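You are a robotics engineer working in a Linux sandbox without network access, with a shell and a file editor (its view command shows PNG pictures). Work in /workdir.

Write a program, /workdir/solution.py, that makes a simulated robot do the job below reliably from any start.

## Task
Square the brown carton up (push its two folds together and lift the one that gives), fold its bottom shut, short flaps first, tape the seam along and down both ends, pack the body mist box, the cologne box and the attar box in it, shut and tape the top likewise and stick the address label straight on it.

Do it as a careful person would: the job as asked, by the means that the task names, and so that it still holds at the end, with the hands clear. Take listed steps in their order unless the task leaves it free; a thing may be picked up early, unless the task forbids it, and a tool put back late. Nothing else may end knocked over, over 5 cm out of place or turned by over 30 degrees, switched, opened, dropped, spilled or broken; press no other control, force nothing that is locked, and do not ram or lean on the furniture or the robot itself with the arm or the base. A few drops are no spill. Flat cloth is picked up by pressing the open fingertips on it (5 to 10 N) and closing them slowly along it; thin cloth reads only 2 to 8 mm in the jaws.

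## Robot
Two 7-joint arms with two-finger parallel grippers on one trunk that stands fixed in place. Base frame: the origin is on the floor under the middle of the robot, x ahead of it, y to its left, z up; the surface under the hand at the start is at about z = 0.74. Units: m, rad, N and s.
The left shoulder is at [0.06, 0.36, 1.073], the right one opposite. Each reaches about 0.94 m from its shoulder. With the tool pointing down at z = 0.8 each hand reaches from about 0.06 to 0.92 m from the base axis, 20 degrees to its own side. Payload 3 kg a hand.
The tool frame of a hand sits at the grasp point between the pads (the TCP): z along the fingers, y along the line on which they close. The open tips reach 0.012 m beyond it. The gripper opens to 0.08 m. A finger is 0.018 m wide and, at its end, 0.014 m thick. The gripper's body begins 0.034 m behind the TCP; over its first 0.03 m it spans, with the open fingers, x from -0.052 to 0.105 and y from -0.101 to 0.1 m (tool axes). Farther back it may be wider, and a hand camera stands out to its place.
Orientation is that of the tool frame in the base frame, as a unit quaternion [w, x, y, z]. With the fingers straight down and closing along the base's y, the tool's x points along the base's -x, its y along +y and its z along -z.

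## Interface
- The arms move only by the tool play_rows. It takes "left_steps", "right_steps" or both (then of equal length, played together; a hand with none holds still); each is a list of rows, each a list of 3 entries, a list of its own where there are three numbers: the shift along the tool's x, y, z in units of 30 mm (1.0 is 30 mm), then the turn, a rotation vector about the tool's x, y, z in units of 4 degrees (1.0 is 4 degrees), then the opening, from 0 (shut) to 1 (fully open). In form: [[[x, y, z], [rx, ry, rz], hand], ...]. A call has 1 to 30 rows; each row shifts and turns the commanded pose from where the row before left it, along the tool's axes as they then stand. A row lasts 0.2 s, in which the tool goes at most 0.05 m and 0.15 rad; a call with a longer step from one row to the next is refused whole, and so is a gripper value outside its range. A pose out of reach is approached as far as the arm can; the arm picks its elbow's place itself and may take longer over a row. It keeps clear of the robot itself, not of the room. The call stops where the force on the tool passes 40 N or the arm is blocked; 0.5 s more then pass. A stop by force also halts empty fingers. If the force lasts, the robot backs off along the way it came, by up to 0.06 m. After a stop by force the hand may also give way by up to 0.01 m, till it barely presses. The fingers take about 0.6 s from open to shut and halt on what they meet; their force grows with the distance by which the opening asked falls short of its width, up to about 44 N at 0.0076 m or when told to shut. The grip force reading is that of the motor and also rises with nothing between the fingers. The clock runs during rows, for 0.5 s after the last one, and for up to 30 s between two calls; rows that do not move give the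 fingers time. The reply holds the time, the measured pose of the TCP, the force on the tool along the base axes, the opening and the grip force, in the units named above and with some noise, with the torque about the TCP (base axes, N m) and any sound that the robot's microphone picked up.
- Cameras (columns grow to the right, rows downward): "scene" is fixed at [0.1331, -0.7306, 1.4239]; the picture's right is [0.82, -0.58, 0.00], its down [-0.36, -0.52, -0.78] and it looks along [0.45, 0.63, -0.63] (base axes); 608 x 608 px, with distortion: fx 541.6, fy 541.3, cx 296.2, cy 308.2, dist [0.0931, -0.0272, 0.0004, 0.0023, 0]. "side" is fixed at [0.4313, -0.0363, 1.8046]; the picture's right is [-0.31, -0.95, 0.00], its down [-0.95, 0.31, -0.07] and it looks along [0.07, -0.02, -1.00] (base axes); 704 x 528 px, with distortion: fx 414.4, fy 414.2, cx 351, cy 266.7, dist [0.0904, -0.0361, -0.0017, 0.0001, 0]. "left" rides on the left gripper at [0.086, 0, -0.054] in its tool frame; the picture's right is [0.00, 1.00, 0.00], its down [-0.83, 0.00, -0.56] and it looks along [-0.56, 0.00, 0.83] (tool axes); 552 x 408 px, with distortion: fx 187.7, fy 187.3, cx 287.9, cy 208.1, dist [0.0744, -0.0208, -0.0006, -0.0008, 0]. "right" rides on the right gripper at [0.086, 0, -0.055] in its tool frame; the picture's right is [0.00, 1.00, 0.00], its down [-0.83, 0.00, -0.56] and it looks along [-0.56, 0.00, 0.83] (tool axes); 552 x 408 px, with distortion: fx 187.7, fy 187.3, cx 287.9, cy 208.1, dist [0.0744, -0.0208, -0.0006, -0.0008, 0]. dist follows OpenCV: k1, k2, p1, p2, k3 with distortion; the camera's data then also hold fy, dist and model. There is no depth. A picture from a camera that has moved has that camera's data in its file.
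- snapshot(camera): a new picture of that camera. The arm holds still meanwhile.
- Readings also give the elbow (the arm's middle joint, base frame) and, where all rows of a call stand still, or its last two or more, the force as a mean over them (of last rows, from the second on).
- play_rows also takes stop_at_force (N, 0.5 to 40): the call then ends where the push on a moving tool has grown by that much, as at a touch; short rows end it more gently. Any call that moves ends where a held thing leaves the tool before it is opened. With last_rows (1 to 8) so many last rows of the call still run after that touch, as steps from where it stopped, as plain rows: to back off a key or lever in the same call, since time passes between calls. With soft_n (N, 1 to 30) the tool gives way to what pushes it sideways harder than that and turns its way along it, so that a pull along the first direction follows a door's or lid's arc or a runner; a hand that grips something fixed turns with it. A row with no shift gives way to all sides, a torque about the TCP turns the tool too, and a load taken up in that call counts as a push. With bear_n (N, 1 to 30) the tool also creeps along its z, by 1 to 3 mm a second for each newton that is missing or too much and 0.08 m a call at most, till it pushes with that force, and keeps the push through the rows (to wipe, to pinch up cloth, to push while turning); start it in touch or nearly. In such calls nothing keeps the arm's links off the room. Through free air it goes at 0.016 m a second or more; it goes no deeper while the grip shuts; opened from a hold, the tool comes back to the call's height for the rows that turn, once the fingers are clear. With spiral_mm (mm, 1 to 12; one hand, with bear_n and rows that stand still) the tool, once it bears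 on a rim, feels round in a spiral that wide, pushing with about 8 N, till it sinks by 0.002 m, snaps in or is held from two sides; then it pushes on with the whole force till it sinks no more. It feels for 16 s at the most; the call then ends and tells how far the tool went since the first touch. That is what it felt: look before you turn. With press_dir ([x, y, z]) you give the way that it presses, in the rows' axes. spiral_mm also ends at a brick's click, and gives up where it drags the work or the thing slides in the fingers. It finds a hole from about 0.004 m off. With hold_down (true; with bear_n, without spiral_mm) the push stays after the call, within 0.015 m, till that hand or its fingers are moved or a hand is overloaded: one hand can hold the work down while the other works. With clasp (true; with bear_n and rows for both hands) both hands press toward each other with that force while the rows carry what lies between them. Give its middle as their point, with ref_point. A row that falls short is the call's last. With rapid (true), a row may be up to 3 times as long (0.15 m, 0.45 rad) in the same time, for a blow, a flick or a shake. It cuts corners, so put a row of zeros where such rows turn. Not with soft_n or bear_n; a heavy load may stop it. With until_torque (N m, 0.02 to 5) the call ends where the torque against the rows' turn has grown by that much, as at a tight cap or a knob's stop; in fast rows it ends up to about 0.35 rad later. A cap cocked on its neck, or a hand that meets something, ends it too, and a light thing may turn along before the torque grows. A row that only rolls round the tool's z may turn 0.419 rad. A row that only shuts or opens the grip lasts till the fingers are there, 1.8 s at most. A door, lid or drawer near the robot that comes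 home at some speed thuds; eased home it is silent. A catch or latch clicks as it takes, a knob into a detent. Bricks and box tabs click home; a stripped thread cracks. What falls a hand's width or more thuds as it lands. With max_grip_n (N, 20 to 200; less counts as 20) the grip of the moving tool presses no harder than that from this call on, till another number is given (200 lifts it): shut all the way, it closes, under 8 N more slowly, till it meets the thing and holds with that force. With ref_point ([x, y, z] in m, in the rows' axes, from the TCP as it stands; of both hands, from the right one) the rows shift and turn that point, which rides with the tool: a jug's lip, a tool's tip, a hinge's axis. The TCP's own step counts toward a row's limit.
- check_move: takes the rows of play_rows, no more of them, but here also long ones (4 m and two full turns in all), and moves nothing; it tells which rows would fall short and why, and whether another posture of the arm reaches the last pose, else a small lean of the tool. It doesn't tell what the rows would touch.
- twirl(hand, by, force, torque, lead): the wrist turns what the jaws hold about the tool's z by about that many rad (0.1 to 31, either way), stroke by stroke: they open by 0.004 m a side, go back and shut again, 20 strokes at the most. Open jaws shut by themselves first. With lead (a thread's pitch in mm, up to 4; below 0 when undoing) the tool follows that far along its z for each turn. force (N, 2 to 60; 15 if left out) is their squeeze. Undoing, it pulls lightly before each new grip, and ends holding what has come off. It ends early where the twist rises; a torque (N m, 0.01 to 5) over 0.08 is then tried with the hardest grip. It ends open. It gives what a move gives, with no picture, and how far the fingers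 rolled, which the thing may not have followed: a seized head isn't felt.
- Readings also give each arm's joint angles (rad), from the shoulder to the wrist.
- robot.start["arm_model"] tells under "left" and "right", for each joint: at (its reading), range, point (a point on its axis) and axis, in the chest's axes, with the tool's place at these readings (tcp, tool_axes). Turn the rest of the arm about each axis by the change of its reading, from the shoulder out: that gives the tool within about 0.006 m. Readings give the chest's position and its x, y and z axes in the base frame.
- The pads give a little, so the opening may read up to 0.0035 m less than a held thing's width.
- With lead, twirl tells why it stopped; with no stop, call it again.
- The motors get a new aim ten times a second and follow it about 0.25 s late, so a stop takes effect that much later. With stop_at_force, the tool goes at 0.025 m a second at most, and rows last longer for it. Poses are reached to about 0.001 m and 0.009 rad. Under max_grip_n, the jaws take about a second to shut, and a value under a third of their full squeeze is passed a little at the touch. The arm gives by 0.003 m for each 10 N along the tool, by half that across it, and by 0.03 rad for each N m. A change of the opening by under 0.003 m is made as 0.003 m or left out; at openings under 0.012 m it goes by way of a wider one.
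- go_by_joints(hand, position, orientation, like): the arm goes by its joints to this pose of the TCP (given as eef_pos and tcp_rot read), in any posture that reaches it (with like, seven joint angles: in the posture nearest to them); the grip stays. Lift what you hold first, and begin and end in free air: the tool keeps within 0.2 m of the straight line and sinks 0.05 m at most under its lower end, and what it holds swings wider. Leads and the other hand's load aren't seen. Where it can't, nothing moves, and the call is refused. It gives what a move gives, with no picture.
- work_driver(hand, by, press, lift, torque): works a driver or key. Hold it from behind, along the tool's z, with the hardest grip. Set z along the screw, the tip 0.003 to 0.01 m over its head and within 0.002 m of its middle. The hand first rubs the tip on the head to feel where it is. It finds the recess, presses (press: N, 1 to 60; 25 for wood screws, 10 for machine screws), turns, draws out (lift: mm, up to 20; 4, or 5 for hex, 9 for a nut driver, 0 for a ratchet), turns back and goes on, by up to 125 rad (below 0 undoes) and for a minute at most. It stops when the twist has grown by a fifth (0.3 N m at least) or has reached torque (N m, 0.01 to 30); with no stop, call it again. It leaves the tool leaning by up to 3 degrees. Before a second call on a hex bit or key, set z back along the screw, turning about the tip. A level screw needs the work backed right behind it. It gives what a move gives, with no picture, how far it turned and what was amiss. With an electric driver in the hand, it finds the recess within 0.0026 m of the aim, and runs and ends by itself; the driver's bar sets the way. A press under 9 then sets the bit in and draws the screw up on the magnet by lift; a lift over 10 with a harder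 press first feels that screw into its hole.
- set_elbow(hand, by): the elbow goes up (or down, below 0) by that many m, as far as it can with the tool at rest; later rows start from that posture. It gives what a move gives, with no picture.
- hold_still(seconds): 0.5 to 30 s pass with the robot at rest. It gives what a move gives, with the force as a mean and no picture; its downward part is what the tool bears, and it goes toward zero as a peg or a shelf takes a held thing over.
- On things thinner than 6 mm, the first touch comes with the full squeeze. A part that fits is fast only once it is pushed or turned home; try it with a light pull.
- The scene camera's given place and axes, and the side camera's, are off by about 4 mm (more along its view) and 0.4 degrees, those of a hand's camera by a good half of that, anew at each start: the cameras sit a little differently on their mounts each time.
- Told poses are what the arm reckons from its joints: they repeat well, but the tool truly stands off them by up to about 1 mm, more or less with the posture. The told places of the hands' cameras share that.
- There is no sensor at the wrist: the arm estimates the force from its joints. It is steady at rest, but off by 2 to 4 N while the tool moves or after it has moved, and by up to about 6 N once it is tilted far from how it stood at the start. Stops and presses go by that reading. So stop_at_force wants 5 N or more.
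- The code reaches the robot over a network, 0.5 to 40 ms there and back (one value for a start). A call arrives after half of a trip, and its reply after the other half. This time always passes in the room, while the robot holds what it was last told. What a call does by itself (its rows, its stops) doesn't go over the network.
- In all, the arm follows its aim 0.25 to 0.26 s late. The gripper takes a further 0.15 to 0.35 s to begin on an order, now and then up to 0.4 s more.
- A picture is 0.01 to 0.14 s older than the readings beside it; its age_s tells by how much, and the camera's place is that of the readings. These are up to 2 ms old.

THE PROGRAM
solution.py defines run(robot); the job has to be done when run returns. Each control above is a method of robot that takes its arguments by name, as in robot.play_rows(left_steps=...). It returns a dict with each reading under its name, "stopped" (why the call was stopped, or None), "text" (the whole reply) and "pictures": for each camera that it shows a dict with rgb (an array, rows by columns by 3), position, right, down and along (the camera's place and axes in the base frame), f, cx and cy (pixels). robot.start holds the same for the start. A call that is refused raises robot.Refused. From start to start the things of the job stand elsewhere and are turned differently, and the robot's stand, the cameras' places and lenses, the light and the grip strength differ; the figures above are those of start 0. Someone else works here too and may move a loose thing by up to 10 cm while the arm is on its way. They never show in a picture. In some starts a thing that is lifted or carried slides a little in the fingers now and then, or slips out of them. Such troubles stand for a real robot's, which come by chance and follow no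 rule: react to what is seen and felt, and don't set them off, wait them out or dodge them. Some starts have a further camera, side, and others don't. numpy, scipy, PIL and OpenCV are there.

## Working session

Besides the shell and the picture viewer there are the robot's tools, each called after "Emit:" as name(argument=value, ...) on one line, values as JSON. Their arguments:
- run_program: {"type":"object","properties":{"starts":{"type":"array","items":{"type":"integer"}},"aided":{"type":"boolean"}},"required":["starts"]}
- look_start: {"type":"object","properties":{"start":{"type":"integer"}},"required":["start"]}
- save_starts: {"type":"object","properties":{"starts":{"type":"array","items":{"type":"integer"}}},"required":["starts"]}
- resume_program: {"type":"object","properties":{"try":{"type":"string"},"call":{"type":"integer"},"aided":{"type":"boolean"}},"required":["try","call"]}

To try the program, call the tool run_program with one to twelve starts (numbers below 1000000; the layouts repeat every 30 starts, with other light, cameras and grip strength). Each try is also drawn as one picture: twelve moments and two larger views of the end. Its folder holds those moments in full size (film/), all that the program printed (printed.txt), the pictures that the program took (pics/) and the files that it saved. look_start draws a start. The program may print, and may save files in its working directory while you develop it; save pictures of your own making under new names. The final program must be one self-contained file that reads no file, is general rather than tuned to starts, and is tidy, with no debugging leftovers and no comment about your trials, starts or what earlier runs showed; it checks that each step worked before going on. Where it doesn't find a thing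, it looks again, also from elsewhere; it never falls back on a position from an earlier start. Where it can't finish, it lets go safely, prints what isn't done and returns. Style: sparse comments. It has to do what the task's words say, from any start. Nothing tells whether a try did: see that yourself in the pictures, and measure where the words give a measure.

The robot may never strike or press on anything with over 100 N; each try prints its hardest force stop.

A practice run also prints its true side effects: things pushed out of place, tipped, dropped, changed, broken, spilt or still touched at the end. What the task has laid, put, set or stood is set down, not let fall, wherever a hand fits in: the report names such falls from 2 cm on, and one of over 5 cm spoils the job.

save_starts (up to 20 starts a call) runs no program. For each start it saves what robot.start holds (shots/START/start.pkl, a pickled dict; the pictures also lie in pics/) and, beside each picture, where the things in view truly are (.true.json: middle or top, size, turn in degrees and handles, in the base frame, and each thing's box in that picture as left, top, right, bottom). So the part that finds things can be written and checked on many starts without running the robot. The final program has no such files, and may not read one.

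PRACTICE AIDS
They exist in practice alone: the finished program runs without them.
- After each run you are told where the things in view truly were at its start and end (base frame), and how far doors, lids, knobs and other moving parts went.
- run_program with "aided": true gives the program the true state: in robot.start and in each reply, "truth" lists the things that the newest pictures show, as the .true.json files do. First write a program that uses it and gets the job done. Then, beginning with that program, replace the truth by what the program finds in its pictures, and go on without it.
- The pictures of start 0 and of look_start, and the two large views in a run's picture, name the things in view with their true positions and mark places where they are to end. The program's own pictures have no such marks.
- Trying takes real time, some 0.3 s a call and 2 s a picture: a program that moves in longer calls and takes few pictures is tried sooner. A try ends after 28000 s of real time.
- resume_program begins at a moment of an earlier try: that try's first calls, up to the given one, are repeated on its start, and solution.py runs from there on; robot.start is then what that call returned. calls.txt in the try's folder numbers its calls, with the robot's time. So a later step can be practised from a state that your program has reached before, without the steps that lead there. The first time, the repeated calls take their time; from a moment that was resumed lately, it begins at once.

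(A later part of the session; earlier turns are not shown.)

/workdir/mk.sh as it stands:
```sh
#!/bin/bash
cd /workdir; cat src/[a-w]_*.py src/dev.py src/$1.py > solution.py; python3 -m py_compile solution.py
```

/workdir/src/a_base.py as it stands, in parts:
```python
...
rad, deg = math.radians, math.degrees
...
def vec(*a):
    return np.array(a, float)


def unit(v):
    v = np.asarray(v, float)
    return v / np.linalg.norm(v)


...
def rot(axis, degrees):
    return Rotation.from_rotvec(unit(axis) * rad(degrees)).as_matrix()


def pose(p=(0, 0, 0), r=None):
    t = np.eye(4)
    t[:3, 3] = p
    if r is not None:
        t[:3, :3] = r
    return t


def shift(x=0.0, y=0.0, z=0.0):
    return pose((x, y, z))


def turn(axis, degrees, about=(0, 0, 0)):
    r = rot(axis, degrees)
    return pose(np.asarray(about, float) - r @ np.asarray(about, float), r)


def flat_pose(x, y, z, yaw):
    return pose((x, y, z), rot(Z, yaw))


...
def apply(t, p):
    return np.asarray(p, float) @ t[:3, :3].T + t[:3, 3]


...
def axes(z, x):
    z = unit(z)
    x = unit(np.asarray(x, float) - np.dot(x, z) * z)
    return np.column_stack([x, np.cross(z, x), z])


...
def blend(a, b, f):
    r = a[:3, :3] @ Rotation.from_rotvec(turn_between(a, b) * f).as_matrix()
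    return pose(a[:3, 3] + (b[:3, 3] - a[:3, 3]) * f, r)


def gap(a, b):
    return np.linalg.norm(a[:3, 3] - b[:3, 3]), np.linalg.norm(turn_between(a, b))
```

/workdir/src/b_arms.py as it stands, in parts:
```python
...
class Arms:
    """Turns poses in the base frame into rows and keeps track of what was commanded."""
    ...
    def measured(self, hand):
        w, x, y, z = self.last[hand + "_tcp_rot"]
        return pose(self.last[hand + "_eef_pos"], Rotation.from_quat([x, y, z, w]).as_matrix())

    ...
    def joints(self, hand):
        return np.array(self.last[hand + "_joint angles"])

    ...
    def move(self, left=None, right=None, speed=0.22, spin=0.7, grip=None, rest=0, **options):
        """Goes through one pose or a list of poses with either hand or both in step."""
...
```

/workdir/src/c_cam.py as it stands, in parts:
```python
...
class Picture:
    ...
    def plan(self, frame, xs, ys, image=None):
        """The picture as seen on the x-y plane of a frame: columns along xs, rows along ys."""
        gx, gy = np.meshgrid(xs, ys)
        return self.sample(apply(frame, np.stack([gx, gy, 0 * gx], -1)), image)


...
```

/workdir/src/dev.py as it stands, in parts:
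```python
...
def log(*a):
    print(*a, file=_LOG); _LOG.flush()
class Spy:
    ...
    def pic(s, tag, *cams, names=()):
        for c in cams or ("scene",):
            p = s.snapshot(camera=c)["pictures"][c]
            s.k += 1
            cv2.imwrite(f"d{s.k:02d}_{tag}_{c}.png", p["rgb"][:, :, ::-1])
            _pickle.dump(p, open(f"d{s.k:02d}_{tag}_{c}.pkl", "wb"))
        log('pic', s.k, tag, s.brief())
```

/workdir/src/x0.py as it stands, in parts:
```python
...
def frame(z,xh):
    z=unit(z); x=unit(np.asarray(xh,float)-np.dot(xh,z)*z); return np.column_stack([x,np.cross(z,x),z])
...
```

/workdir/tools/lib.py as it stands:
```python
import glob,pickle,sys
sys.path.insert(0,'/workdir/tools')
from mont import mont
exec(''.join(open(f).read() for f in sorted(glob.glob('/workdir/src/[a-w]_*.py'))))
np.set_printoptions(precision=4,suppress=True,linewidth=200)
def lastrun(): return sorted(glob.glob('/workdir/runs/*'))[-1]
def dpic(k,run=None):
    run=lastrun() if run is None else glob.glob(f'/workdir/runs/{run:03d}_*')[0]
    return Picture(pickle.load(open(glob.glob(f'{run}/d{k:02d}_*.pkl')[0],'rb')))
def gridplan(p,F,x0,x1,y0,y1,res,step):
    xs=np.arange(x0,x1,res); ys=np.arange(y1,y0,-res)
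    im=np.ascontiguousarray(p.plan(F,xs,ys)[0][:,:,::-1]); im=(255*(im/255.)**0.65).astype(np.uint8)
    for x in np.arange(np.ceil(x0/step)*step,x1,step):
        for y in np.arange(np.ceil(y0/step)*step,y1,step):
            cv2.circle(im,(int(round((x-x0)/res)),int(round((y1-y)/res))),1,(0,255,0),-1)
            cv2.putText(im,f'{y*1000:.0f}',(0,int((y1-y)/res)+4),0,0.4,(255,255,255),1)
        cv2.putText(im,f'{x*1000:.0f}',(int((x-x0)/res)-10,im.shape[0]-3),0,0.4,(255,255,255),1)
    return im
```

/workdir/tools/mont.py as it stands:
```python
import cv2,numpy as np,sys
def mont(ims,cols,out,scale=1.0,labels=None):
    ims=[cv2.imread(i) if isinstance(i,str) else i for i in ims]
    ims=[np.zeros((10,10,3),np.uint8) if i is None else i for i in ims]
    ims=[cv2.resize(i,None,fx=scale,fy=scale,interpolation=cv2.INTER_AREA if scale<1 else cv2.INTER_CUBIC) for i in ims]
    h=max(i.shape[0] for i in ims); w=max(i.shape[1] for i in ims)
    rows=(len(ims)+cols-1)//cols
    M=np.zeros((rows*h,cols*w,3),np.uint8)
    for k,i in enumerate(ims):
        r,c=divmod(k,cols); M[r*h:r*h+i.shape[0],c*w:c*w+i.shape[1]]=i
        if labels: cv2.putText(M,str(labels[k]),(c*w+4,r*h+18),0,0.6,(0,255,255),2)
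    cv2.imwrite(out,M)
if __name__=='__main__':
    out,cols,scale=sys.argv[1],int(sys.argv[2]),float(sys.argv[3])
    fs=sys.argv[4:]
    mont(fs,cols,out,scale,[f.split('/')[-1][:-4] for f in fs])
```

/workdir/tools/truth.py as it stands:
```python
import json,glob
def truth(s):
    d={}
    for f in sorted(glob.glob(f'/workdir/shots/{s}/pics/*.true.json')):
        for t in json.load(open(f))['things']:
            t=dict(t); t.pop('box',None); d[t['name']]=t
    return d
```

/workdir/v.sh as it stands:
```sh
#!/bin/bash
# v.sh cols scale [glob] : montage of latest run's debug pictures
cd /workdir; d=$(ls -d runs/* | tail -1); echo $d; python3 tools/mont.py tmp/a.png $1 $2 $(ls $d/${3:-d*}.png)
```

Emit:
resume_program(try="006_start12", call=15, aided=true)

```text
start 12: the program ran to its end; ended at 52 s after 11 calls; force stops 0; side effects: none; picture: runs/010_start12/film.png
truly, at the start (base frame, m): brown carton middle [0.358, -0.123, 0.742], turned -92.0 degrees; body mist box middle [0.31, 0.092, 0.758], turned -124.0 degrees; brown carton inside top [0.313, -0.121, 0.813], turned -92.0 degrees; cologne box middle [0.472, 0.125, 0.758], turned -6.0 degrees; attar box middle [0.6, 0.212, 0.758], turned 97.0 degrees; address label middle [0.556, -0.081, 0.815], turned -84.0 degrees; carton leaflet middle [0.803, -0.255, 0.873], turned -89.0 degrees; brown carton back top flap middle [0.438, -0.266, 0.751], turned to 0.0 degrees (shut 90.0, open 0.0); red tape gun middle [0.492, -0.5, 0.769], turned -6.0 degrees; label feeder middle [0.599, -0.076, 0.777], turned -84.0 degrees; brown carton back wall middle [0.352, -0.262, 0.751], turned to 178.0 degrees (shut 90.0, open 0.0); brown carton front top flap middle [0.444, -0.126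, 0.742], turned to 0.0 degrees (shut 90.0, open 0.0); brown carton left top flap middle [0.441, -0.096, 0.748], turned to 0.0 degrees (shut 90.0, open 0.0); brown carton left wall middle [0.359, -0.092, 0.748], turned to 2.0 degrees (shut 90.0, open 0.0); brown carton back bottom flap middle [0.266, -0.259, 0.751], turned to 0.0 degrees (shut 90.0, open 0.0)
truly, at the end (base frame, m): body mist box middle [0.76, 0.1, 0.758], turned -90.0 degrees; brown carton inside top [0.313, -0.121, 0.813], turned -92.0 degrees; cologne box middle [0.76, 0.199, 0.758], turned 90.0 degrees; attar box middle [0.76, 0.3, 0.758], turned 90.0 degrees; address label middle [0.556, -0.081, 0.815], turned -84.0 degrees; red tape gun middle [0.492, -0.5, 0.769], turned -6.0 degrees; carton leaflet middle [0.807, -0.249, 0.873], turned -88.0 degrees; brown carton right top flap middle [0.433, -0.296, 0.744], turned to -0.0 degrees (shut 90.0, open 0.0); brown carton back top flap middle [0.438, -0.266, 0.751], turned to 0.0 degrees (shut 90.0, open 0.0); perfume box middle [0.97, -0.648, 0.802], turned -92.0 degrees; label feeder middle [0.599, -0.076, 0.777], turned -84.0 degrees; brown carton left top flap middle [0.441, -0.096, 0.748], turned to 0.0 degrees (shut 90.0, open 0.0); brown carton right wall middle [0.351, -0.293, 0.744], turned to 2.0 degrees (shut 90.0, open 0.0); brown carton left wall middle [0.359, -0.092, 0.748], turned to 2.0 degrees (shut 90.0, open 0.0); brown carton back wall middle [0.352, -0.262, 0.751], turned to 178.0 degrees (shut 90.0, open 0.0); perfume box middle [0.97, -0.726, 0.802], turned -88.0 degrees
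truly, parts that move: brown carton back top flap turns from 90 (shut) to 0 (open) degrees: 0 at the start, 0 to 0 on the way, 0 at the end; brown carton back wall turns from 90 (shut) to 0 (open) degrees: 178 at the start, 178 to 178 on the way, 178 at the end; brown carton front top flap turns from 90 (shut) to 0 (open) degrees: 0 at the start, 0 to 0 on the way, 0 at the end; brown carton left top flap turns from 90 (shut) to 0 (open) degrees: 0 at the start, 0 to 0 on the way, 0 at the end; brown carton left wall turns from 90 (shut) to 0 (open) degrees: 2 at the start, 2 to 2 on the way, 2 at the end; brown carton back bottom flap turns from 90 (shut) to 0 (open) degrees: 0 at the start, 0 to 0 on the way, 0 at the end; brown carton left bottom flap turns from 90 (shut) to 0 (open) degrees: 0 at the start, 0 to 0 on the way, 0 at the end; brown carton right top flap turns from 90 (shut) to 0 (open) degrees: -0 at the start, -0 to -0 on the way, -0 at the end
```

```bash
cd /workdir; python3 - <<'E'
import sys; sys.path.insert(0,'tools')
from lib import *
G=flat_pose(0.492,-0.5,0.74,-6)
a=gridplan(dpic(1),G@shift(z=0.055),-0.18,0.18,-0.09,0.09,0.0005,0.02)
b=gridplan(dpic(2),G@shift(z=0.044),-0.18,0.0,-0.075,0.025,0.00028,0.01)
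c=gridplan(dpic(3),G@shift(z=0.055),0.07,0.17,-0.07,0.01,0.00014,0.01)
d=gridplan(dpic(4),G@shift(z=0.055),0.07,0.17,-0.07,0.01,0.00014,0.01)
e=gridplan(dpic(5),G@shift(z=0.055),0.07,0.17,-0.05,0.03,0.00014,0.01)
top=np.hstack([a[:357],b[:357]]); bot=np.hstack([cv2.resize(i,None,fx=.8,fy=.8,interpolation=cv2.INTER_AREA)[:450] for i in (c,d,e)])
top=np.pad(top,((0,0),(0,bot.shape[1]-top.shape[1]),(0,0)))
cv2.imwrite('tmp/a.png',np.vstack([top,bot]))
E
```

```text
(no output)
```

View /workdir/tmp/a.png

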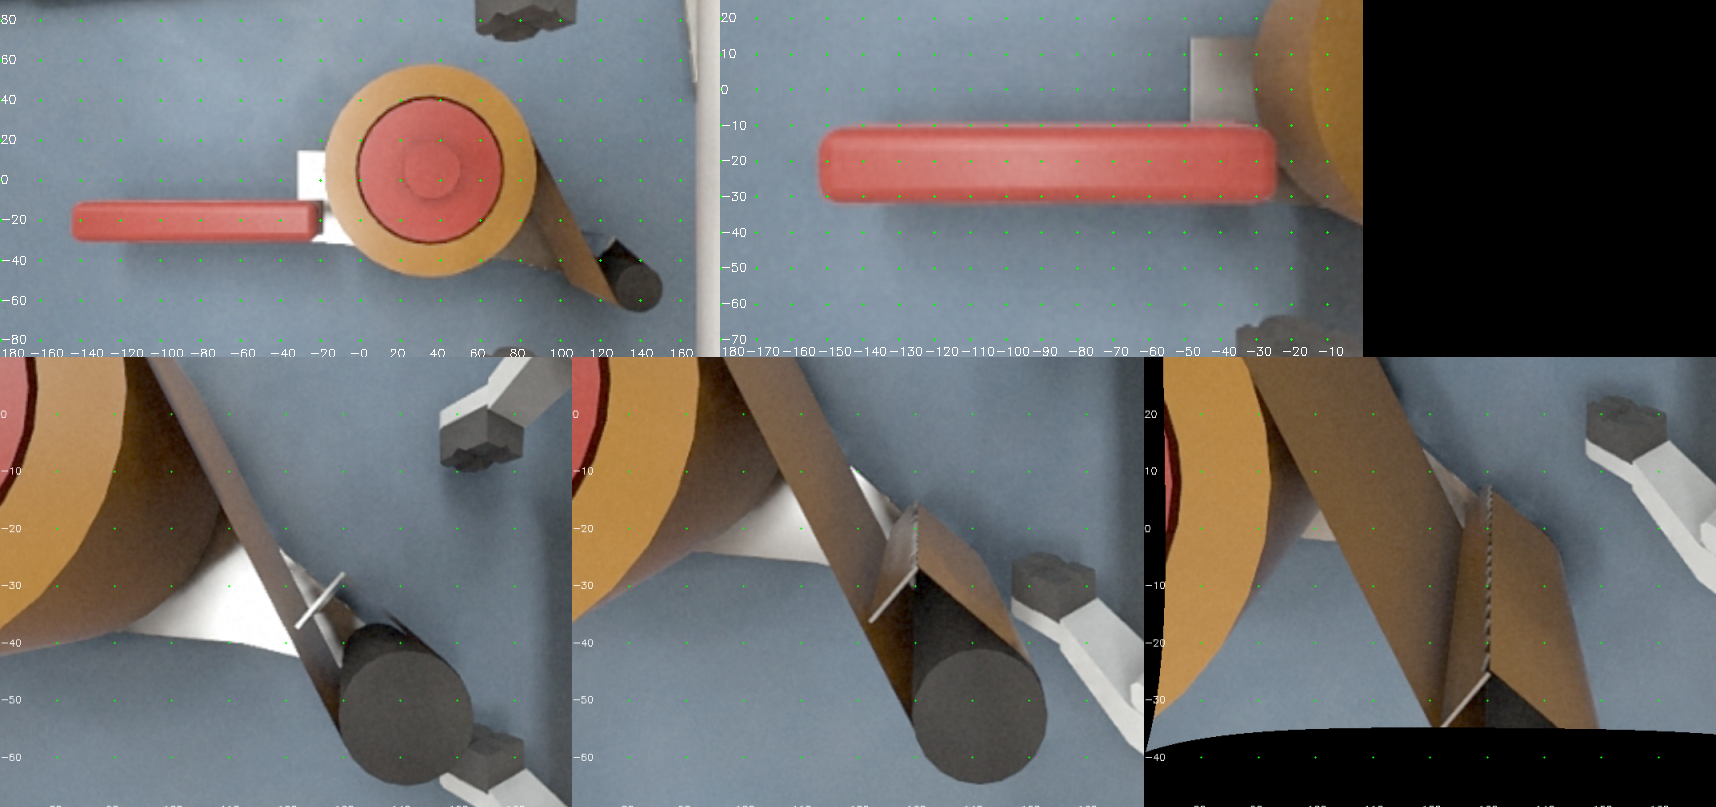

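```bash
cd /workdir
cat > src/d_kin.py <<'E'


# ---------------------------------------------------------------- kinematics

class Chain:
    """One arm's joints, from the model that the robot tells."""

    def __init__(self, model, chest):
        self.at = np.array(model["at"])
        self.low, self.high = np.array(model["range"]).T
        self.points = np.array(model["point"]) + chest
        self.axes = np.array([unit(a) for a in model["axis"]])
        self.tool = pose(np.add(model["tcp"], chest), Rotation.from_matrix(np.array(model["tool_axes"]).T).as_matrix())

    def forward(self, joints):
        """The tool's pose, and each joint's point and axis."""
        turns = Rotation.from_rotvec(self.axes * (joints - self.at)[:, None]).as_matrix()
        r, p = np.eye(3), np.zeros(3)
        points, directions = np.empty((7, 3)), np.empty((7, 3))
        for i in range(7):
            points[i], directions[i] = r @ self.points[i] + p, r @ self.axes[i]
            r = r @ turns[i]
            p = points[i] - r @ self.points[i]
        return pose(p, r) @ self.tool, points, directions
E
python3 - <<'E'
import pickle
s=pickle.load(open('/workdir/shots/0/start.pkl','rb'))
d=open('/workdir/src/dev.py').read()
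d+=f'''
_MODEL = {s['arm_model']!r}
_CH = {{h: Chain(_MODEL[h], vec(0, 0, 1.073)) for h in (L, R)}}
def post(a, *hands):
    for h in hands or (L, R):
        t, p, ax = _CH[h].forward(a.joints(h)); side = ax[5] * (1 if h == R else 1)
        low = min(p[5][2] - 0.055, (p[5] + 0.09 * side)[2] - 0.05, (p[5] - 0.09 * side)[2] - 0.05)
        e = gap(a.measured(h), a.aim[h])
        log('  ', h[0], 'q', a.joints(h).round(2), 'wrist', p[5].round(2), 'elbow', p[3].round(2), f'low {{low-0.74:.3f}} err {{e[0]*1000:.1f}}mm {{deg(e[1]):.1f}}deg')
'''
open('/workdir/src/dev.py','w').write(d)
E
cat > src/x1.py <<'E'
def diag(t): return math.sqrt(0.2**2+0.14**2+2*0.2*0.14*math.cos(rad(t)))
def tip(sign,tl,off=0.009): return pose((0,0,0),axes([sign*math.sin(rad(tl)),0,-math.cos(rad(tl))],[sign*math.cos(rad(tl)),0,math.sin(rad(tl))]))@shift(-off,0,-0.012)
def run(robot):
    robot=Spy(robot); a=Arms(robot)
    C=flat_pose(0.358,-0.123,0.74,-92.3)
    lp=lambda x,z,tl=8: C@shift(x,0,z)@tip(1,tl)
    rp=lambda x,z,tl=20: C@shift(x,0,z)@tip(-1,tl)
    a.move(lp(-0.11,0.15),rp(0.25,0.15),grip={L:0.05,R:0.05})
    a.move(lp(-0.11,0.02),rp(0.25,0.02),speed=0.1)
    a.move(lp(-0.11,0.0035),rp(0.25,0.0085),speed=0.02,rest=2)
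    a.move(lp(-0.096,0.0035),rp(0.235,0.0085),speed=0.02,rest=2)
    a.move(None,[rp(0.1+0.135*math.cos(rad(t)),0.004+0.14*math.sin(rad(t))) for t in (5,10,15,20,25,30,40,50)],speed=0.04,rest=2)
    A=apply(C,(-0.096,0,0.0035)); B=apply(C,(0.1+0.135*math.cos(rad(50)),0,0.004+0.14*math.sin(rad(50))))
    D0=pose((A+B)/2,C[:3,:3]@rot(Y,-deg(math.asin(unit(B-A)[2]))))
    def both(D,t,tl=90,tr=90,off=0.009,ex=0): return D@shift(-diag(t)/2-ex)@tip(1,tl,off),D@shift(diag(t)/2+ex)@tip(-1,tr,off)
    sl=deg(math.asin(unit(B-A)[2]))
    D1=flat_pose(0.38,-0.2,0.74+0.2,-90)
    st=[both(blend(D0,D1,f),50+40*f,(8-sl)*(1-f)+90*f,(20+sl)*(1-f)+90*f) for f in np.linspace(0,1,11)[1:]]
    a.move(*zip(*st),speed=0.08,spin=0.5,rest=2); robot.pic('air'); post(a)
    a.move(*zip(*[both(D1@turn(X,-r),90) for r in range(10,91,10)]),speed=0.08,spin=0.5,rest=2); robot.pic('rolled'); post(a)
    D2=flat_pose(0.38,-0.22,0.74+0.1225,-90)@turn(X,-90)
    a.move(*both(D2,90),speed=0.04,rest=2); robot.pic('set'); post(a)
    for t in (80,70,60,50,40): a.move(*both(D2,t),speed=0.04,rest=2)
    for t in (50,70,90,110,120): a.move(*both(D2,t,off=0),speed=0.04,rest=2)
    for t in (100,80,60): a.move(*both(D2,t,off=0),speed=0.04,rest=2)
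    for t in (120,135): a.move(*both(D2,t,off=0),speed=0.04,rest=2)
    robot.pic('over')
    for t in (110,90,60): a.move(*both(D2,t,off=0),speed=0.04,rest=2)
    a.last=robot.hold_still(seconds=10)
E
./mk.sh x1
```

```text
(no output)
```

Emit:
resume_program(try="006_start12", call=15, aided=true)

```text
start 12: the program ran to its end; ended at 105 s after 31 calls; force stops 0; side effects: none; picture: runs/011_start12/film.png
truly, at the start (base frame, m): brown carton middle [0.358, -0.123, 0.742], turned -92.0 degrees; body mist box middle [0.31, 0.092, 0.758], turned -124.0 degrees; brown carton inside top [0.313, -0.121, 0.813], turned -92.0 degrees; cologne box middle [0.472, 0.125, 0.758], turned -6.0 degrees; attar box middle [0.6, 0.212, 0.758], turned 97.0 degrees; address label middle [0.556, -0.081, 0.815], turned -84.0 degrees; carton leaflet middle [0.803, -0.255, 0.873], turned -89.0 degrees; brown carton back top flap middle [0.438, -0.266, 0.751], turned to 0.0 degrees (shut 90.0, open 0.0); red tape gun middle [0.492, -0.5, 0.769], turned -6.0 degrees; label feeder middle [0.599, -0.076, 0.777], turned -84.0 degrees; brown carton back wall middle [0.352, -0.262, 0.751], turned to 178.0 degrees (shut 90.0, open 0.0); brown carton front top flap middle [0.444, -0.126, 0.742], turned to 0.0 degrees (shut 90.0, open 0.0); brown carton left top flap middle [0.441, -0.096, 0.748], turned to 0.0 degrees (shut 90.0, open 0.0); brown carton left wall middle [0.359, -0.092, 0.748], turned to 2.0 degrees (shut 90.0, open 0.0); brown carton back bottom flap middle [0.266, -0.259, 0.751], turned to 0.0 degrees (shut 90.0, open 0.0)
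truly, at the end (base frame, m): body mist box middle [0.76, 0.1, 0.758], turned -90.0 degrees; brown carton inside top [0.314, -0.097, 0.813], turned -91.0 degrees; cologne box middle [0.76, 0.199, 0.758], turned 90.0 degrees; attar box middle [0.76, 0.3, 0.758], turned 90.0 degrees; address label middle [0.556, -0.081, 0.815], turned -84.0 degrees; brown carton left wall middle [0.36, -0.067, 0.757], turned to 9.3 degrees (shut 90.0, open 0.0); brown carton left top flap middle [0.442, -0.068, 0.757], turned to -0.0 degrees (shut 90.0, open 0.0); brown carton front top flap middle [0.445, -0.099, 0.742], turned to 0.2 degrees (shut 90.0, open 0.0); brown carton left bottom flap middle [0.277, -0.065, 0.757], turned to -0.0 degrees (shut 90.0, open 0.0); brown carton right wall middle [0.356, -0.267, 0.753], turned to 9.3 degrees (shut 90.0, open 0.0); brown carton front bottom flap middle [0.273, -0.096, 0.742], turned to 0.1 degrees (shut 90.0, open 0.0); brown carton right top flap middle [0.438, -0.269, 0.753], turned to -0.1 degrees (shut 90.0, open 0.0); brown carton back wall middle [0.356, -0.236, 0.768], turned to 170.7 degrees (shut 90.0, open 0.0); brown carton back top flap middle [0.443, -0.237, 0.768], turned to 0.0 degrees (shut 90.0, open 0.0); brown carton right bottom flap middle [0.273, -0.266, 0.753], turned to -0.1 degrees (shut 90.0, open 0.0); brown carton back bottom flap middle [0.27, -0.234, 0.768], turned to 0.0 degrees (shut 90.0, open 0.0)
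truly, parts that move: brown carton back top flap turns from 90 (shut) to 0 (open) degrees: 0 at the start, 0 to 0 on the way, 0 at the end; brown carton back wall turns from 90 (shut) to 0 (open) degrees: 178 at the start, 134.1 to 178 on the way, 170.7 at the end; brown carton front top flap turns from 90 (shut) to 0 (open) degrees: 0 at the start, 0 to 0.2 on the way, 0.2 at the end; brown carton left top flap turns from 90 (shut) to 0 (open) degrees: 0 at the start, 0 to 0 on the way, -0 at the end; brown carton left wall turns from 90 (shut) to 0 (open) degrees: 2 at the start, 2 to 45.9 on the way, 9.3 at the end; brown carton back bottom flap turns from 90 (shut) to 0 (open) degrees: 0 at the start, 0 to 0 on the way, 0 at the end; brown carton left bottom flap turns from 90 (shut) to 0 (open) degrees: 0 at the start, 0 to 0 on the way, -0 at the end; brown carton front bottom flap turns from 90 (shut) to 0 (open) degrees: 0 at the start, 0 to 0.1 on the way, 0.1 at the end
```

```bash
cd /workdir; ./v.sh 4 0.7; cat $(ls -d runs/* | tail -1)/log.txt | sed -E 's/[LR]\[[^]]*\] //g; s/ w0\.[0-9]*//g'
```

```text
runs/011_start12
#1 t=44.8 F[-0.2,-0.1,-0.5] F[-0.9,-0.6,-0.5] 
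#2 t=46.7 F[-1.4,-1.5,0.3] F[-0.8,0.1,1.0] 
#3 t=48.6 F[-2.1,-0.1,0.7] F[0.4,0.4,-0.3] 
#4 t=50.4 F[-0.1,13.8,-0.9] F[-0.9,-12.4,0.0] 
#5 t=54.9 F[-1.8,-25.8,1.4] | rw=46
#6 t=59.8 F[-2.2,1.9,-2.0] F[-1.5,0.8,-3.1] | rw=13
pic 1 air 
   l q [ 1.65  0.49 -0.96  2.57  2.4   1.66  0.47] wrist [0.34 0.14 1.01] elbow [0.11 0.16 1.33] low 0.178 err 1.2mm 0.4deg
   r q [-0.1   0.28 -0.43  2.59  1.1   1.81  0.21] wrist [ 0.36 -0.54  1.02] elbow [ 0.21 -0.41  1.36] low 0.207 err 1.5mm 0.2deg
#8 t=64.4 F[-2.5,1.2,-2.0] F[0.7,0.2,-1.6] 
pic 2 rolled 
   l q [ 1.47  0.34 -0.79  2.58  2.32  1.54  1.96] wrist [0.34 0.14 1.02] elbow [0.13 0.21 1.35] low 0.197 err 1.6mm 0.5deg
   r q [ 0.01  0.25 -0.56  2.62  1.09  1.84  1.78] wrist [ 0.35 -0.54  1.03] elbow [ 0.21 -0.4   1.36] low 0.216 err 0.9mm 0.2deg
#10 t=67.6 F[-1.8,1.4,0.2] F[0.0,1.0,-0.9] 
pic 3 set 
   l q [ 1.27  0.58 -0.54  2.47  2.42  1.66  1.88] wrist [0.34 0.12 0.95] elbow [0.17 0.15 1.3 ] low 0.128 err 1.3mm 0.5deg
   r q [-0.06  0.55 -0.5   2.48  1.11  1.87  1.6 ] wrist [ 0.37 -0.56  0.95] elbow [ 0.28 -0.41  1.3 ] low 0.155 err 0.6mm 0.2deg
#12 t=69.0 F[-2.3,0.6,-1.6] F[-1.4,2.4,-1.2] 
#13 t=70.3 F[-1.9,0.6,-0.3] F[0.5,1.7,-0.6] | gun=[0.492,-0.501,0.769]y-5t0
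#14 t=71.4 F[-2.7,0.4,-1.0] F[-0.1,0.1,-0.5] | gun=[0.491,-0.504,0.769]y-2t0
#15 t=72.5 F[-3.6,1.9,-1.0] F[-0.4,0.6,-1.3] | gun=[0.491,-0.507,0.769]y0t0
#16 t=73.6 F[-2.8,-0.5,-0.7] F[-0.1,1.5,-1.0] | gun=[0.491,-0.509,0.769]y1t0
#17 t=75.0 F[-2.1,2.1,-2.0] F[-1.4,0.8,-1.3] 
#18 t=76.3 F[-2.5,2.7,-1.1] F[-1.5,0.4,-0.1] 
#19 t=77.8 F[-1.6,2.8,-2.7] F[0.5,0.1,-0.6] 
#20 t=79.3 F[-1.7,0.9,-0.2] F[-0.4,0.4,0.0] 
#21 t=80.6 F[-1.4,2.4,-1.2] F[-1.1,-0.1,-1.5] | carton=[0.36,-0.098,0.742]y-91t0 rw=11
#22 t=82.2 F[-2.8,0.7,-0.7] F[-2.0,1.2,-0.3] 
#23 t=83.7 F[-2.4,0.1,-1.5] F[-1.8,1.9,-1.3] 
#24 t=85.2 F[-2.5,-0.1,-1.2] F[-1.2,0.7,-1.0] 
#25 t=87.7 F[-2.4,2.3,-1.7] F[-0.6,0.5,1.0] 
#26 t=89.2 F[-1.8,1.8,-1.4] F[-0.1,0.1,-0.5] | carton=[0.359,-0.098,0.742]y-91t0 rw=10
pic 4 over 
#28 t=91.0 F[-2.2,0.9,-0.6] F[-1.2,2.2,0.2] | rw=9
#29 t=92.5 F[-1.8,0.6,-1.4] F[-0.2,1.7,-0.2] 
#30 t=94.2 F[-2.6,1.2,-1.0] F[0.4,1.4,-0.5] 
#31 t=104.7 F[-2.8,1.1,-1.0] F[0.3,1.4,-0.5] 
```

View /workdir/tmp/a.png

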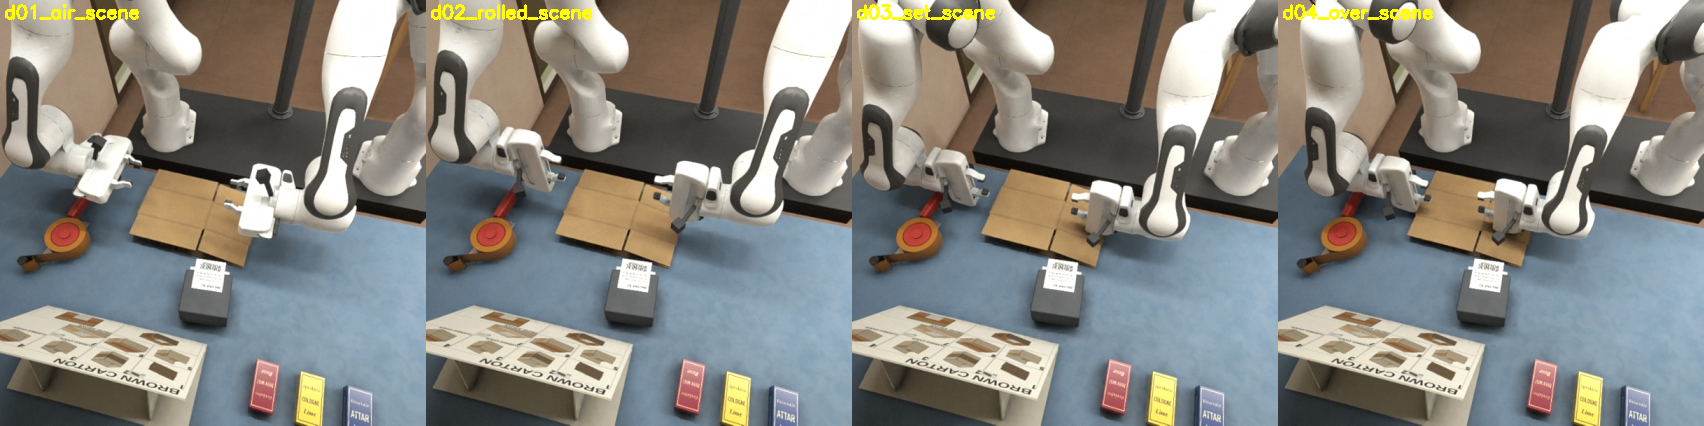

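```bash
cd /workdir; python3 - <<'E'
s=open('src/x1.py').read()
s=s.replace("for t in (5,10,15,20,25,30,40,50)]","for t in (5,10,15,20,25)]").replace("rad(50)","rad(25)")
s=s.replace("st=[both(blend(D0,D1,f),50+40*f,","st=[both(blend(D0,D1,f),25+65*f,")
s=s.replace("a.move(*zip(*st),speed=0.08,spin=0.5,rest=2);","[a.move(*zip(*st[i:i+2]),speed=0.08,spin=0.5,rest=2) for i in range(0,10,2)];")
s=s.replace("    C=flat_pose","    robot.snapshot(camera='scene'); C=flat_pose")
s=s.replace("for t in (80,70,60,50,40)","for t in (75,60,45)").replace("0.38,-0.22,","0.37,-0.21,")
open('src/x1.py','w').write(s)
E
./mk.sh x1
cat > l.sh <<'E'
#!/bin/bash
cd /workdir; cat $(ls -d runs/* | tail -1)/log.txt | sed -E 's/([LR])\[[^]]*\] F/\1/g; s/ w0\.[0-9]*//g; s/ t=[0-9.]*//'
E
chmod +x l.sh
```

```text
(no output)
```

Emit:
resume_program(try="006_start12", call=15, aided=true)

```text
start 12: the program ran to its end; ended at 104 s after 34 calls; force stops 0; side effects: none; picture: runs/012_start12/film.png
truly, at the start (base frame, m): brown carton middle [0.358, -0.123, 0.742], turned -92.0 degrees; body mist box middle [0.31, 0.092, 0.758], turned -124.0 degrees; brown carton inside top [0.313, -0.121, 0.813], turned -92.0 degrees; cologne box middle [0.472, 0.125, 0.758], turned -6.0 degrees; attar box middle [0.6, 0.212, 0.758], turned 97.0 degrees; address label middle [0.556, -0.081, 0.815], turned -84.0 degrees; carton leaflet middle [0.803, -0.255, 0.873], turned -89.0 degrees; brown carton back top flap middle [0.438, -0.266, 0.751], turned to 0.0 degrees (shut 90.0, open 0.0); red tape gun middle [0.492, -0.5, 0.769], turned -6.0 degrees; label feeder middle [0.599, -0.076, 0.777], turned -84.0 degrees; brown carton back wall middle [0.352, -0.262, 0.751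], turned to 178.0 degrees (shut 90.0, open 0.0); brown carton front top flap middle [0.444, -0.126, 0.742], turned to 0.0 degrees (shut 90.0, open 0.0); brown carton left top flap middle [0.441, -0.096, 0.748], turned to 0.0 degrees (shut 90.0, open 0.0); brown carton left wall middle [0.359, -0.092, 0.748], turned to 2.0 degrees (shut 90.0, open 0.0); brown carton back bottom flap middle [0.266, -0.259, 0.751], turned to 0.0 degrees (shut 90.0, open 0.0)
truly, at the end (base frame, m): brown carton middle [0.31, -0.169, 0.861], turned -128.0 degrees; body mist box middle [0.76, 0.1, 0.758], turned -90.0 degrees; brown carton inside top [0.367, -0.213, 0.906], turned -128.0 degrees; cologne box middle [0.76, 0.199, 0.758], turned 90.0 degrees; attar box middle [0.76, 0.3, 0.758], turned 90.0 degrees; address label middle [0.556, -0.081, 0.815], turned -84.0 degrees; brown carton left wall middle [0.43, -0.131, 0.861], turned to 91.3 degrees (shut 90.0, open 0.0); brown carton right wall middle [0.306, -0.292, 0.861], turned to 91.3 degrees (shut 90.0, open 0.0); brown carton left bottom flap middle [0.43, -0.131, 0.944], turned to 0.0 degrees (shut 90.0, open 0.0); brown carton back wall middle [0.426, -0.254, 0.861], turned to 88.6 degrees (shut 90.0, open 0.0); brown carton right bottom flap middle [0.306, -0.292, 0.944], turned to -0.0 degrees (shut 90.0, open 0.0); brown carton left top flap middle [0.43, -0.131, 0.779], turned to 0.0 degrees (shut 90.0, open 0.0); brown carton right top flap middle [0.306, -0.292, 0.779], turned to -0.0 degrees (shut 90.0, open 0.0); brown carton back bottom flap middle [0.426, -0.254, 0.948], turned to 0.0 degrees (shut 90.0, open 0.0); brown carton back top flap middle [0.426, -0.254, 0.775], turned to 0.2 degrees (shut 90.0,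 open 0.0); brown carton front bottom flap middle [0.31, -0.169, 0.948], turned to 0.0 degrees (shut 90.0, open 0.0)
truly, parts that move: brown carton back top flap turns from 90 (shut) to 0 (open) degrees: 0 at the start, 0 to 0.2 on the way, 0.2 at the end; brown carton back wall turns from 90 (shut) to 0 (open) degrees: 178 at the start, 45 to 178 on the way, 88.6 at the end; brown carton front top flap turns from 90 (shut) to 0 (open) degrees: 0 at the start, 0 to 0.1 on the way, 0.1 at the end; brown carton left top flap turns from 90 (shut) to 0 (open) degrees: 0 at the start, 0 to 0 on the way, 0 at the end; brown carton left wall turns from 90 (shut) to 0 (open) degrees: 2 at the start, 2 to 135 on the way, 91.3 at the end; brown carton back bottom flap turns from 90 (shut) to 0 (open) degrees: 0 at the start, 0 to 0 on the way, 0 at the end; brown carton left bottom flap turns from 90 (shut) to 0 (open) degrees: 0 at the start, 0 to 0 on the way, 0 at the end; brown carton front bottom flap turns from 90 (shut) to 0 (open) degrees: 0 at the start, 0 to 0 on the way, 0 at the end
```

```bash
cd /workdir; ./v.sh 4 0.7; ./l.sh
```

```text
runs/012_start12
#2 L[0.1,0.2,-0.1] R[0.0,-0.1,-0.6] 
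#3 L[-1.2,-1.5,-0.3] R[-0.6,-0.7,1.0] 
#4 L[-1.6,-0.3,0.6] R[-0.4,0.0,0.0] 
#5 L[-2.0,14.3,3.8] R[-1.3,-13.1,0.4] 
#6 R[-1.0,-10.9,2.7] | rw=25
#7 L[0.0,4.3,-0.7] R[-0.2,-4.5,0.1] | rw=36
#8 L[-1.0,3.8,-1.5] R[-0.9,-2.7,-1.5] | rw=50
#9 L[-2.3,4.0,-1.1] R[-0.4,-1.8,-1.7] | rw=64
#10 L[-2.5,3.8,-1.9] R[-1.4,-1.1,-2.6] | rw=78
#11 L[-2.3,2.4,-2.2] R[-0.5,-1.3,-0.7] | rw=93
pic 1 air 
   l q [ 1.65  0.5  -0.97  2.57  2.39  1.67  0.47] wrist [0.34 0.14 1.01] elbow [0.11 0.16 1.33] low 0.178 err 1.0mm 0.0deg
   r q [-0.18  0.27 -0.36  2.59  1.08  1.8   0.22] wrist [ 0.36 -0.54  1.02] elbow [ 0.21 -0.42  1.36] low 0.207 err 0.8mm 0.2deg
#13 L[-1.2,1.9,-2.4] R[-1.4,0.4,-1.8] | carton=[0.317,-0.16,0.939]y-127t90
pic 2 rolled 
   l q [ 1.46  0.34 -0.78  2.58  2.31  1.54  1.96] wrist [0.34 0.14 1.02] elbow [0.14 0.21 1.35] low 0.197 err 1.1mm 0.2deg
   r q [-0.12  0.23 -0.44  2.62  1.07  1.81  1.8 ] wrist [ 0.35 -0.54  1.03] elbow [ 0.2  -0.41  1.36] low 0.216 err 0.4mm 0.1deg
#15 L[-2.2,1.7,-0.6] R[-1.2,-0.3,-1.8] | carton=[0.307,-0.171,0.861]y-127t90
pic 3 set 
   l q [ 1.31  0.58 -0.58  2.51  2.42  1.68  1.88] wrist [0.33 0.13 0.95] elbow [0.16 0.15 1.3 ] low 0.129 err 1.9mm 0.2deg
   r q [-0.13  0.52 -0.42  2.52  1.09  1.82  1.6 ] wrist [ 0.36 -0.55  0.95] elbow [ 0.28 -0.42  1.31] low 0.155 err 1.1mm 0.3deg
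#17 L[-2.6,2.1,-1.4] R[-0.2,0.2,-0.8] | carton=[0.315,-0.162,0.861]y-122t90 rw=78
#18 L[-2.8,1.2,-1.3] R[-1.5,1.0,-0.8] | carton=[0.323,-0.154,0.861]y-117t90 rw=64
#19 L[-2.4,0.2,-2.0] R[-2.0,1.7,-1.5] | carton=[0.324,-0.154,0.861]y-116t90 rw=63
#20 L[-3.0,1.0,-0.7] R[-1.2,1.5,-0.7] 
#21 L[-3.4,2.1,-1.8] R[-0.2,0.0,-0.8] | carton=[0.318,-0.159,0.861]y-120t90 rw=74
#22 L[-3.0,3.1,-1.6] R[-1.5,-1.5,-2.0] | carton=[0.308,-0.17,0.861]y-128t90 rw=94
#23 L[-2.5,4.8,-0.3] R[-1.6,-2.6,-0.9] | carton=[0.301,-0.185,0.861]y-134t90 rw=113
#24 L[-3.0,3.3,-1.0] R[-0.5,-0.6,-0.7] | carton=[0.298,-0.193,0.861]y-136t90 rw=123
#25 L[-2.6,1.9,-1.9] R[-1.4,0.4,-1.1] | carton=[0.304,-0.177,0.862]y-131t90 rw=103
#26 L[-2.0,0.7,-0.8] R[-0.8,-0.2,-1.0] | carton=[0.313,-0.164,0.861]y-124t90 rw=84
#27 L[-2.6,1.3,-0.9] R[-1.4,1.0,-0.3] | carton=[0.316,-0.161,0.861]y-123t90 rw=80
#28 L[-2.7,2.6,-0.6] R[-0.4,-1.0,0.1] | carton=[0.299,-0.192,0.861]y-137t90 rw=123
#29 L[-2.4,13.1,1.9] R[-1.3,-11.2,0.8] | carton=[0.298,-0.204,0.862]y-140t90 rw=135
pic 4 over 
#31 L[-3.2,1.2,-1.4] R[-1.3,0.1,-1.8] | carton=[0.302,-0.185,0.862]y-135t90 rw=114
#32 L[-1.6,0.7,-1.2] R[-1.5,0.5,-1.0] | carton=[0.309,-0.17,0.861]y-128t90 rw=94
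#33 L[-2.8,1.0,-1.0] R[-1.8,1.6,-0.5] | carton=[0.31,-0.169,0.861]y-128t90 rw=91
#34 L[-3.0,0.9,-1.1] R[-1.8,1.6,-0.5] 
```

View /workdir/tmp/a.png

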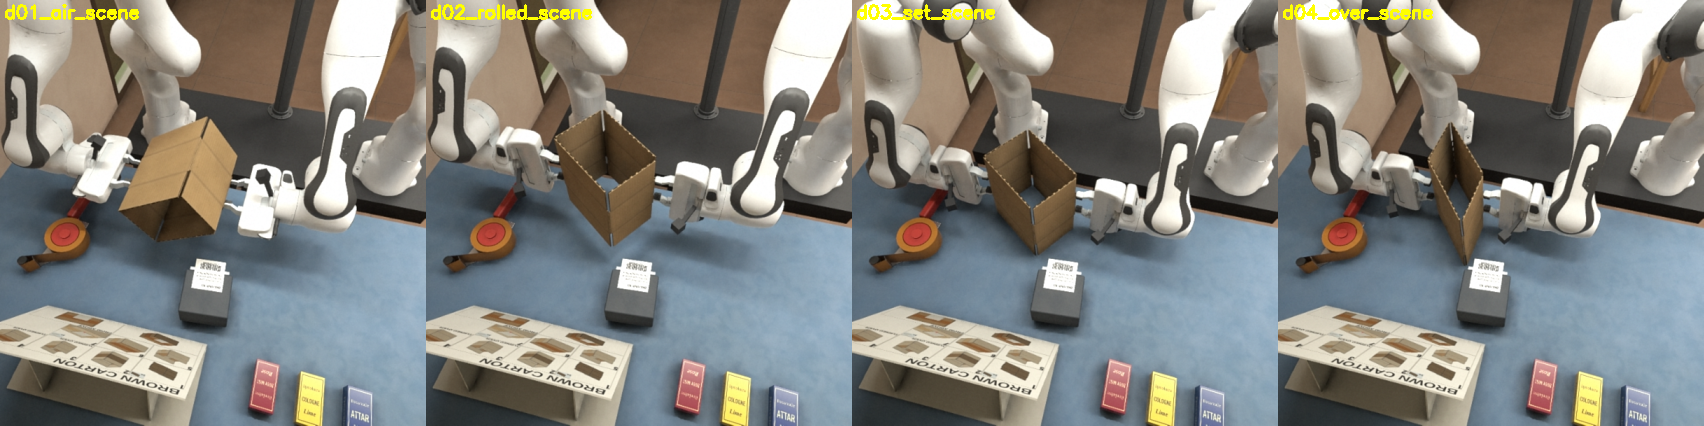

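```bash
cd /workdir; cp src/x1.py src/x_erect.py
python3 - <<'E'
import sys; sys.path.insert(0,'tools')
from lib import *
from truth import truth
ims=[]
for i in range(30):
    s=pickle.load(open(f'shots/{i}/start.pkl','rb'))
    F=pose((0,0,0.74),rot(Z,-90)); xs=np.arange(-0.6,0.9,0.005); ys=np.arange(1.1,0.1,-0.005)
    a,ia=Picture(s['pictures']['side']).plan(F,xs,ys); b,ib=Picture(s['pictures']['scene']).plan(F,xs,ys)
    blue=lambda m:(m[...,2].astype(int)-m[...,0]>18)
    im=np.where((blue(b)&~blue(a))[...,None],b,a)[:,:,::-1].copy()
    for x in np.arange(0.2,1.1,0.2):
        for y in np.arange(-0.8,0.6,0.2): cv2.circle(im,(int(round((0.6-y)/0.005)),int(round((1.1-x)/0.005))),2 if abs(y)<1e-6 else 1,(0,255,0),-1)
    ims.append(im)
mont(ims,6,'tmp/a.png',1,list(range(30)))
E
```

```text
(no output)
```

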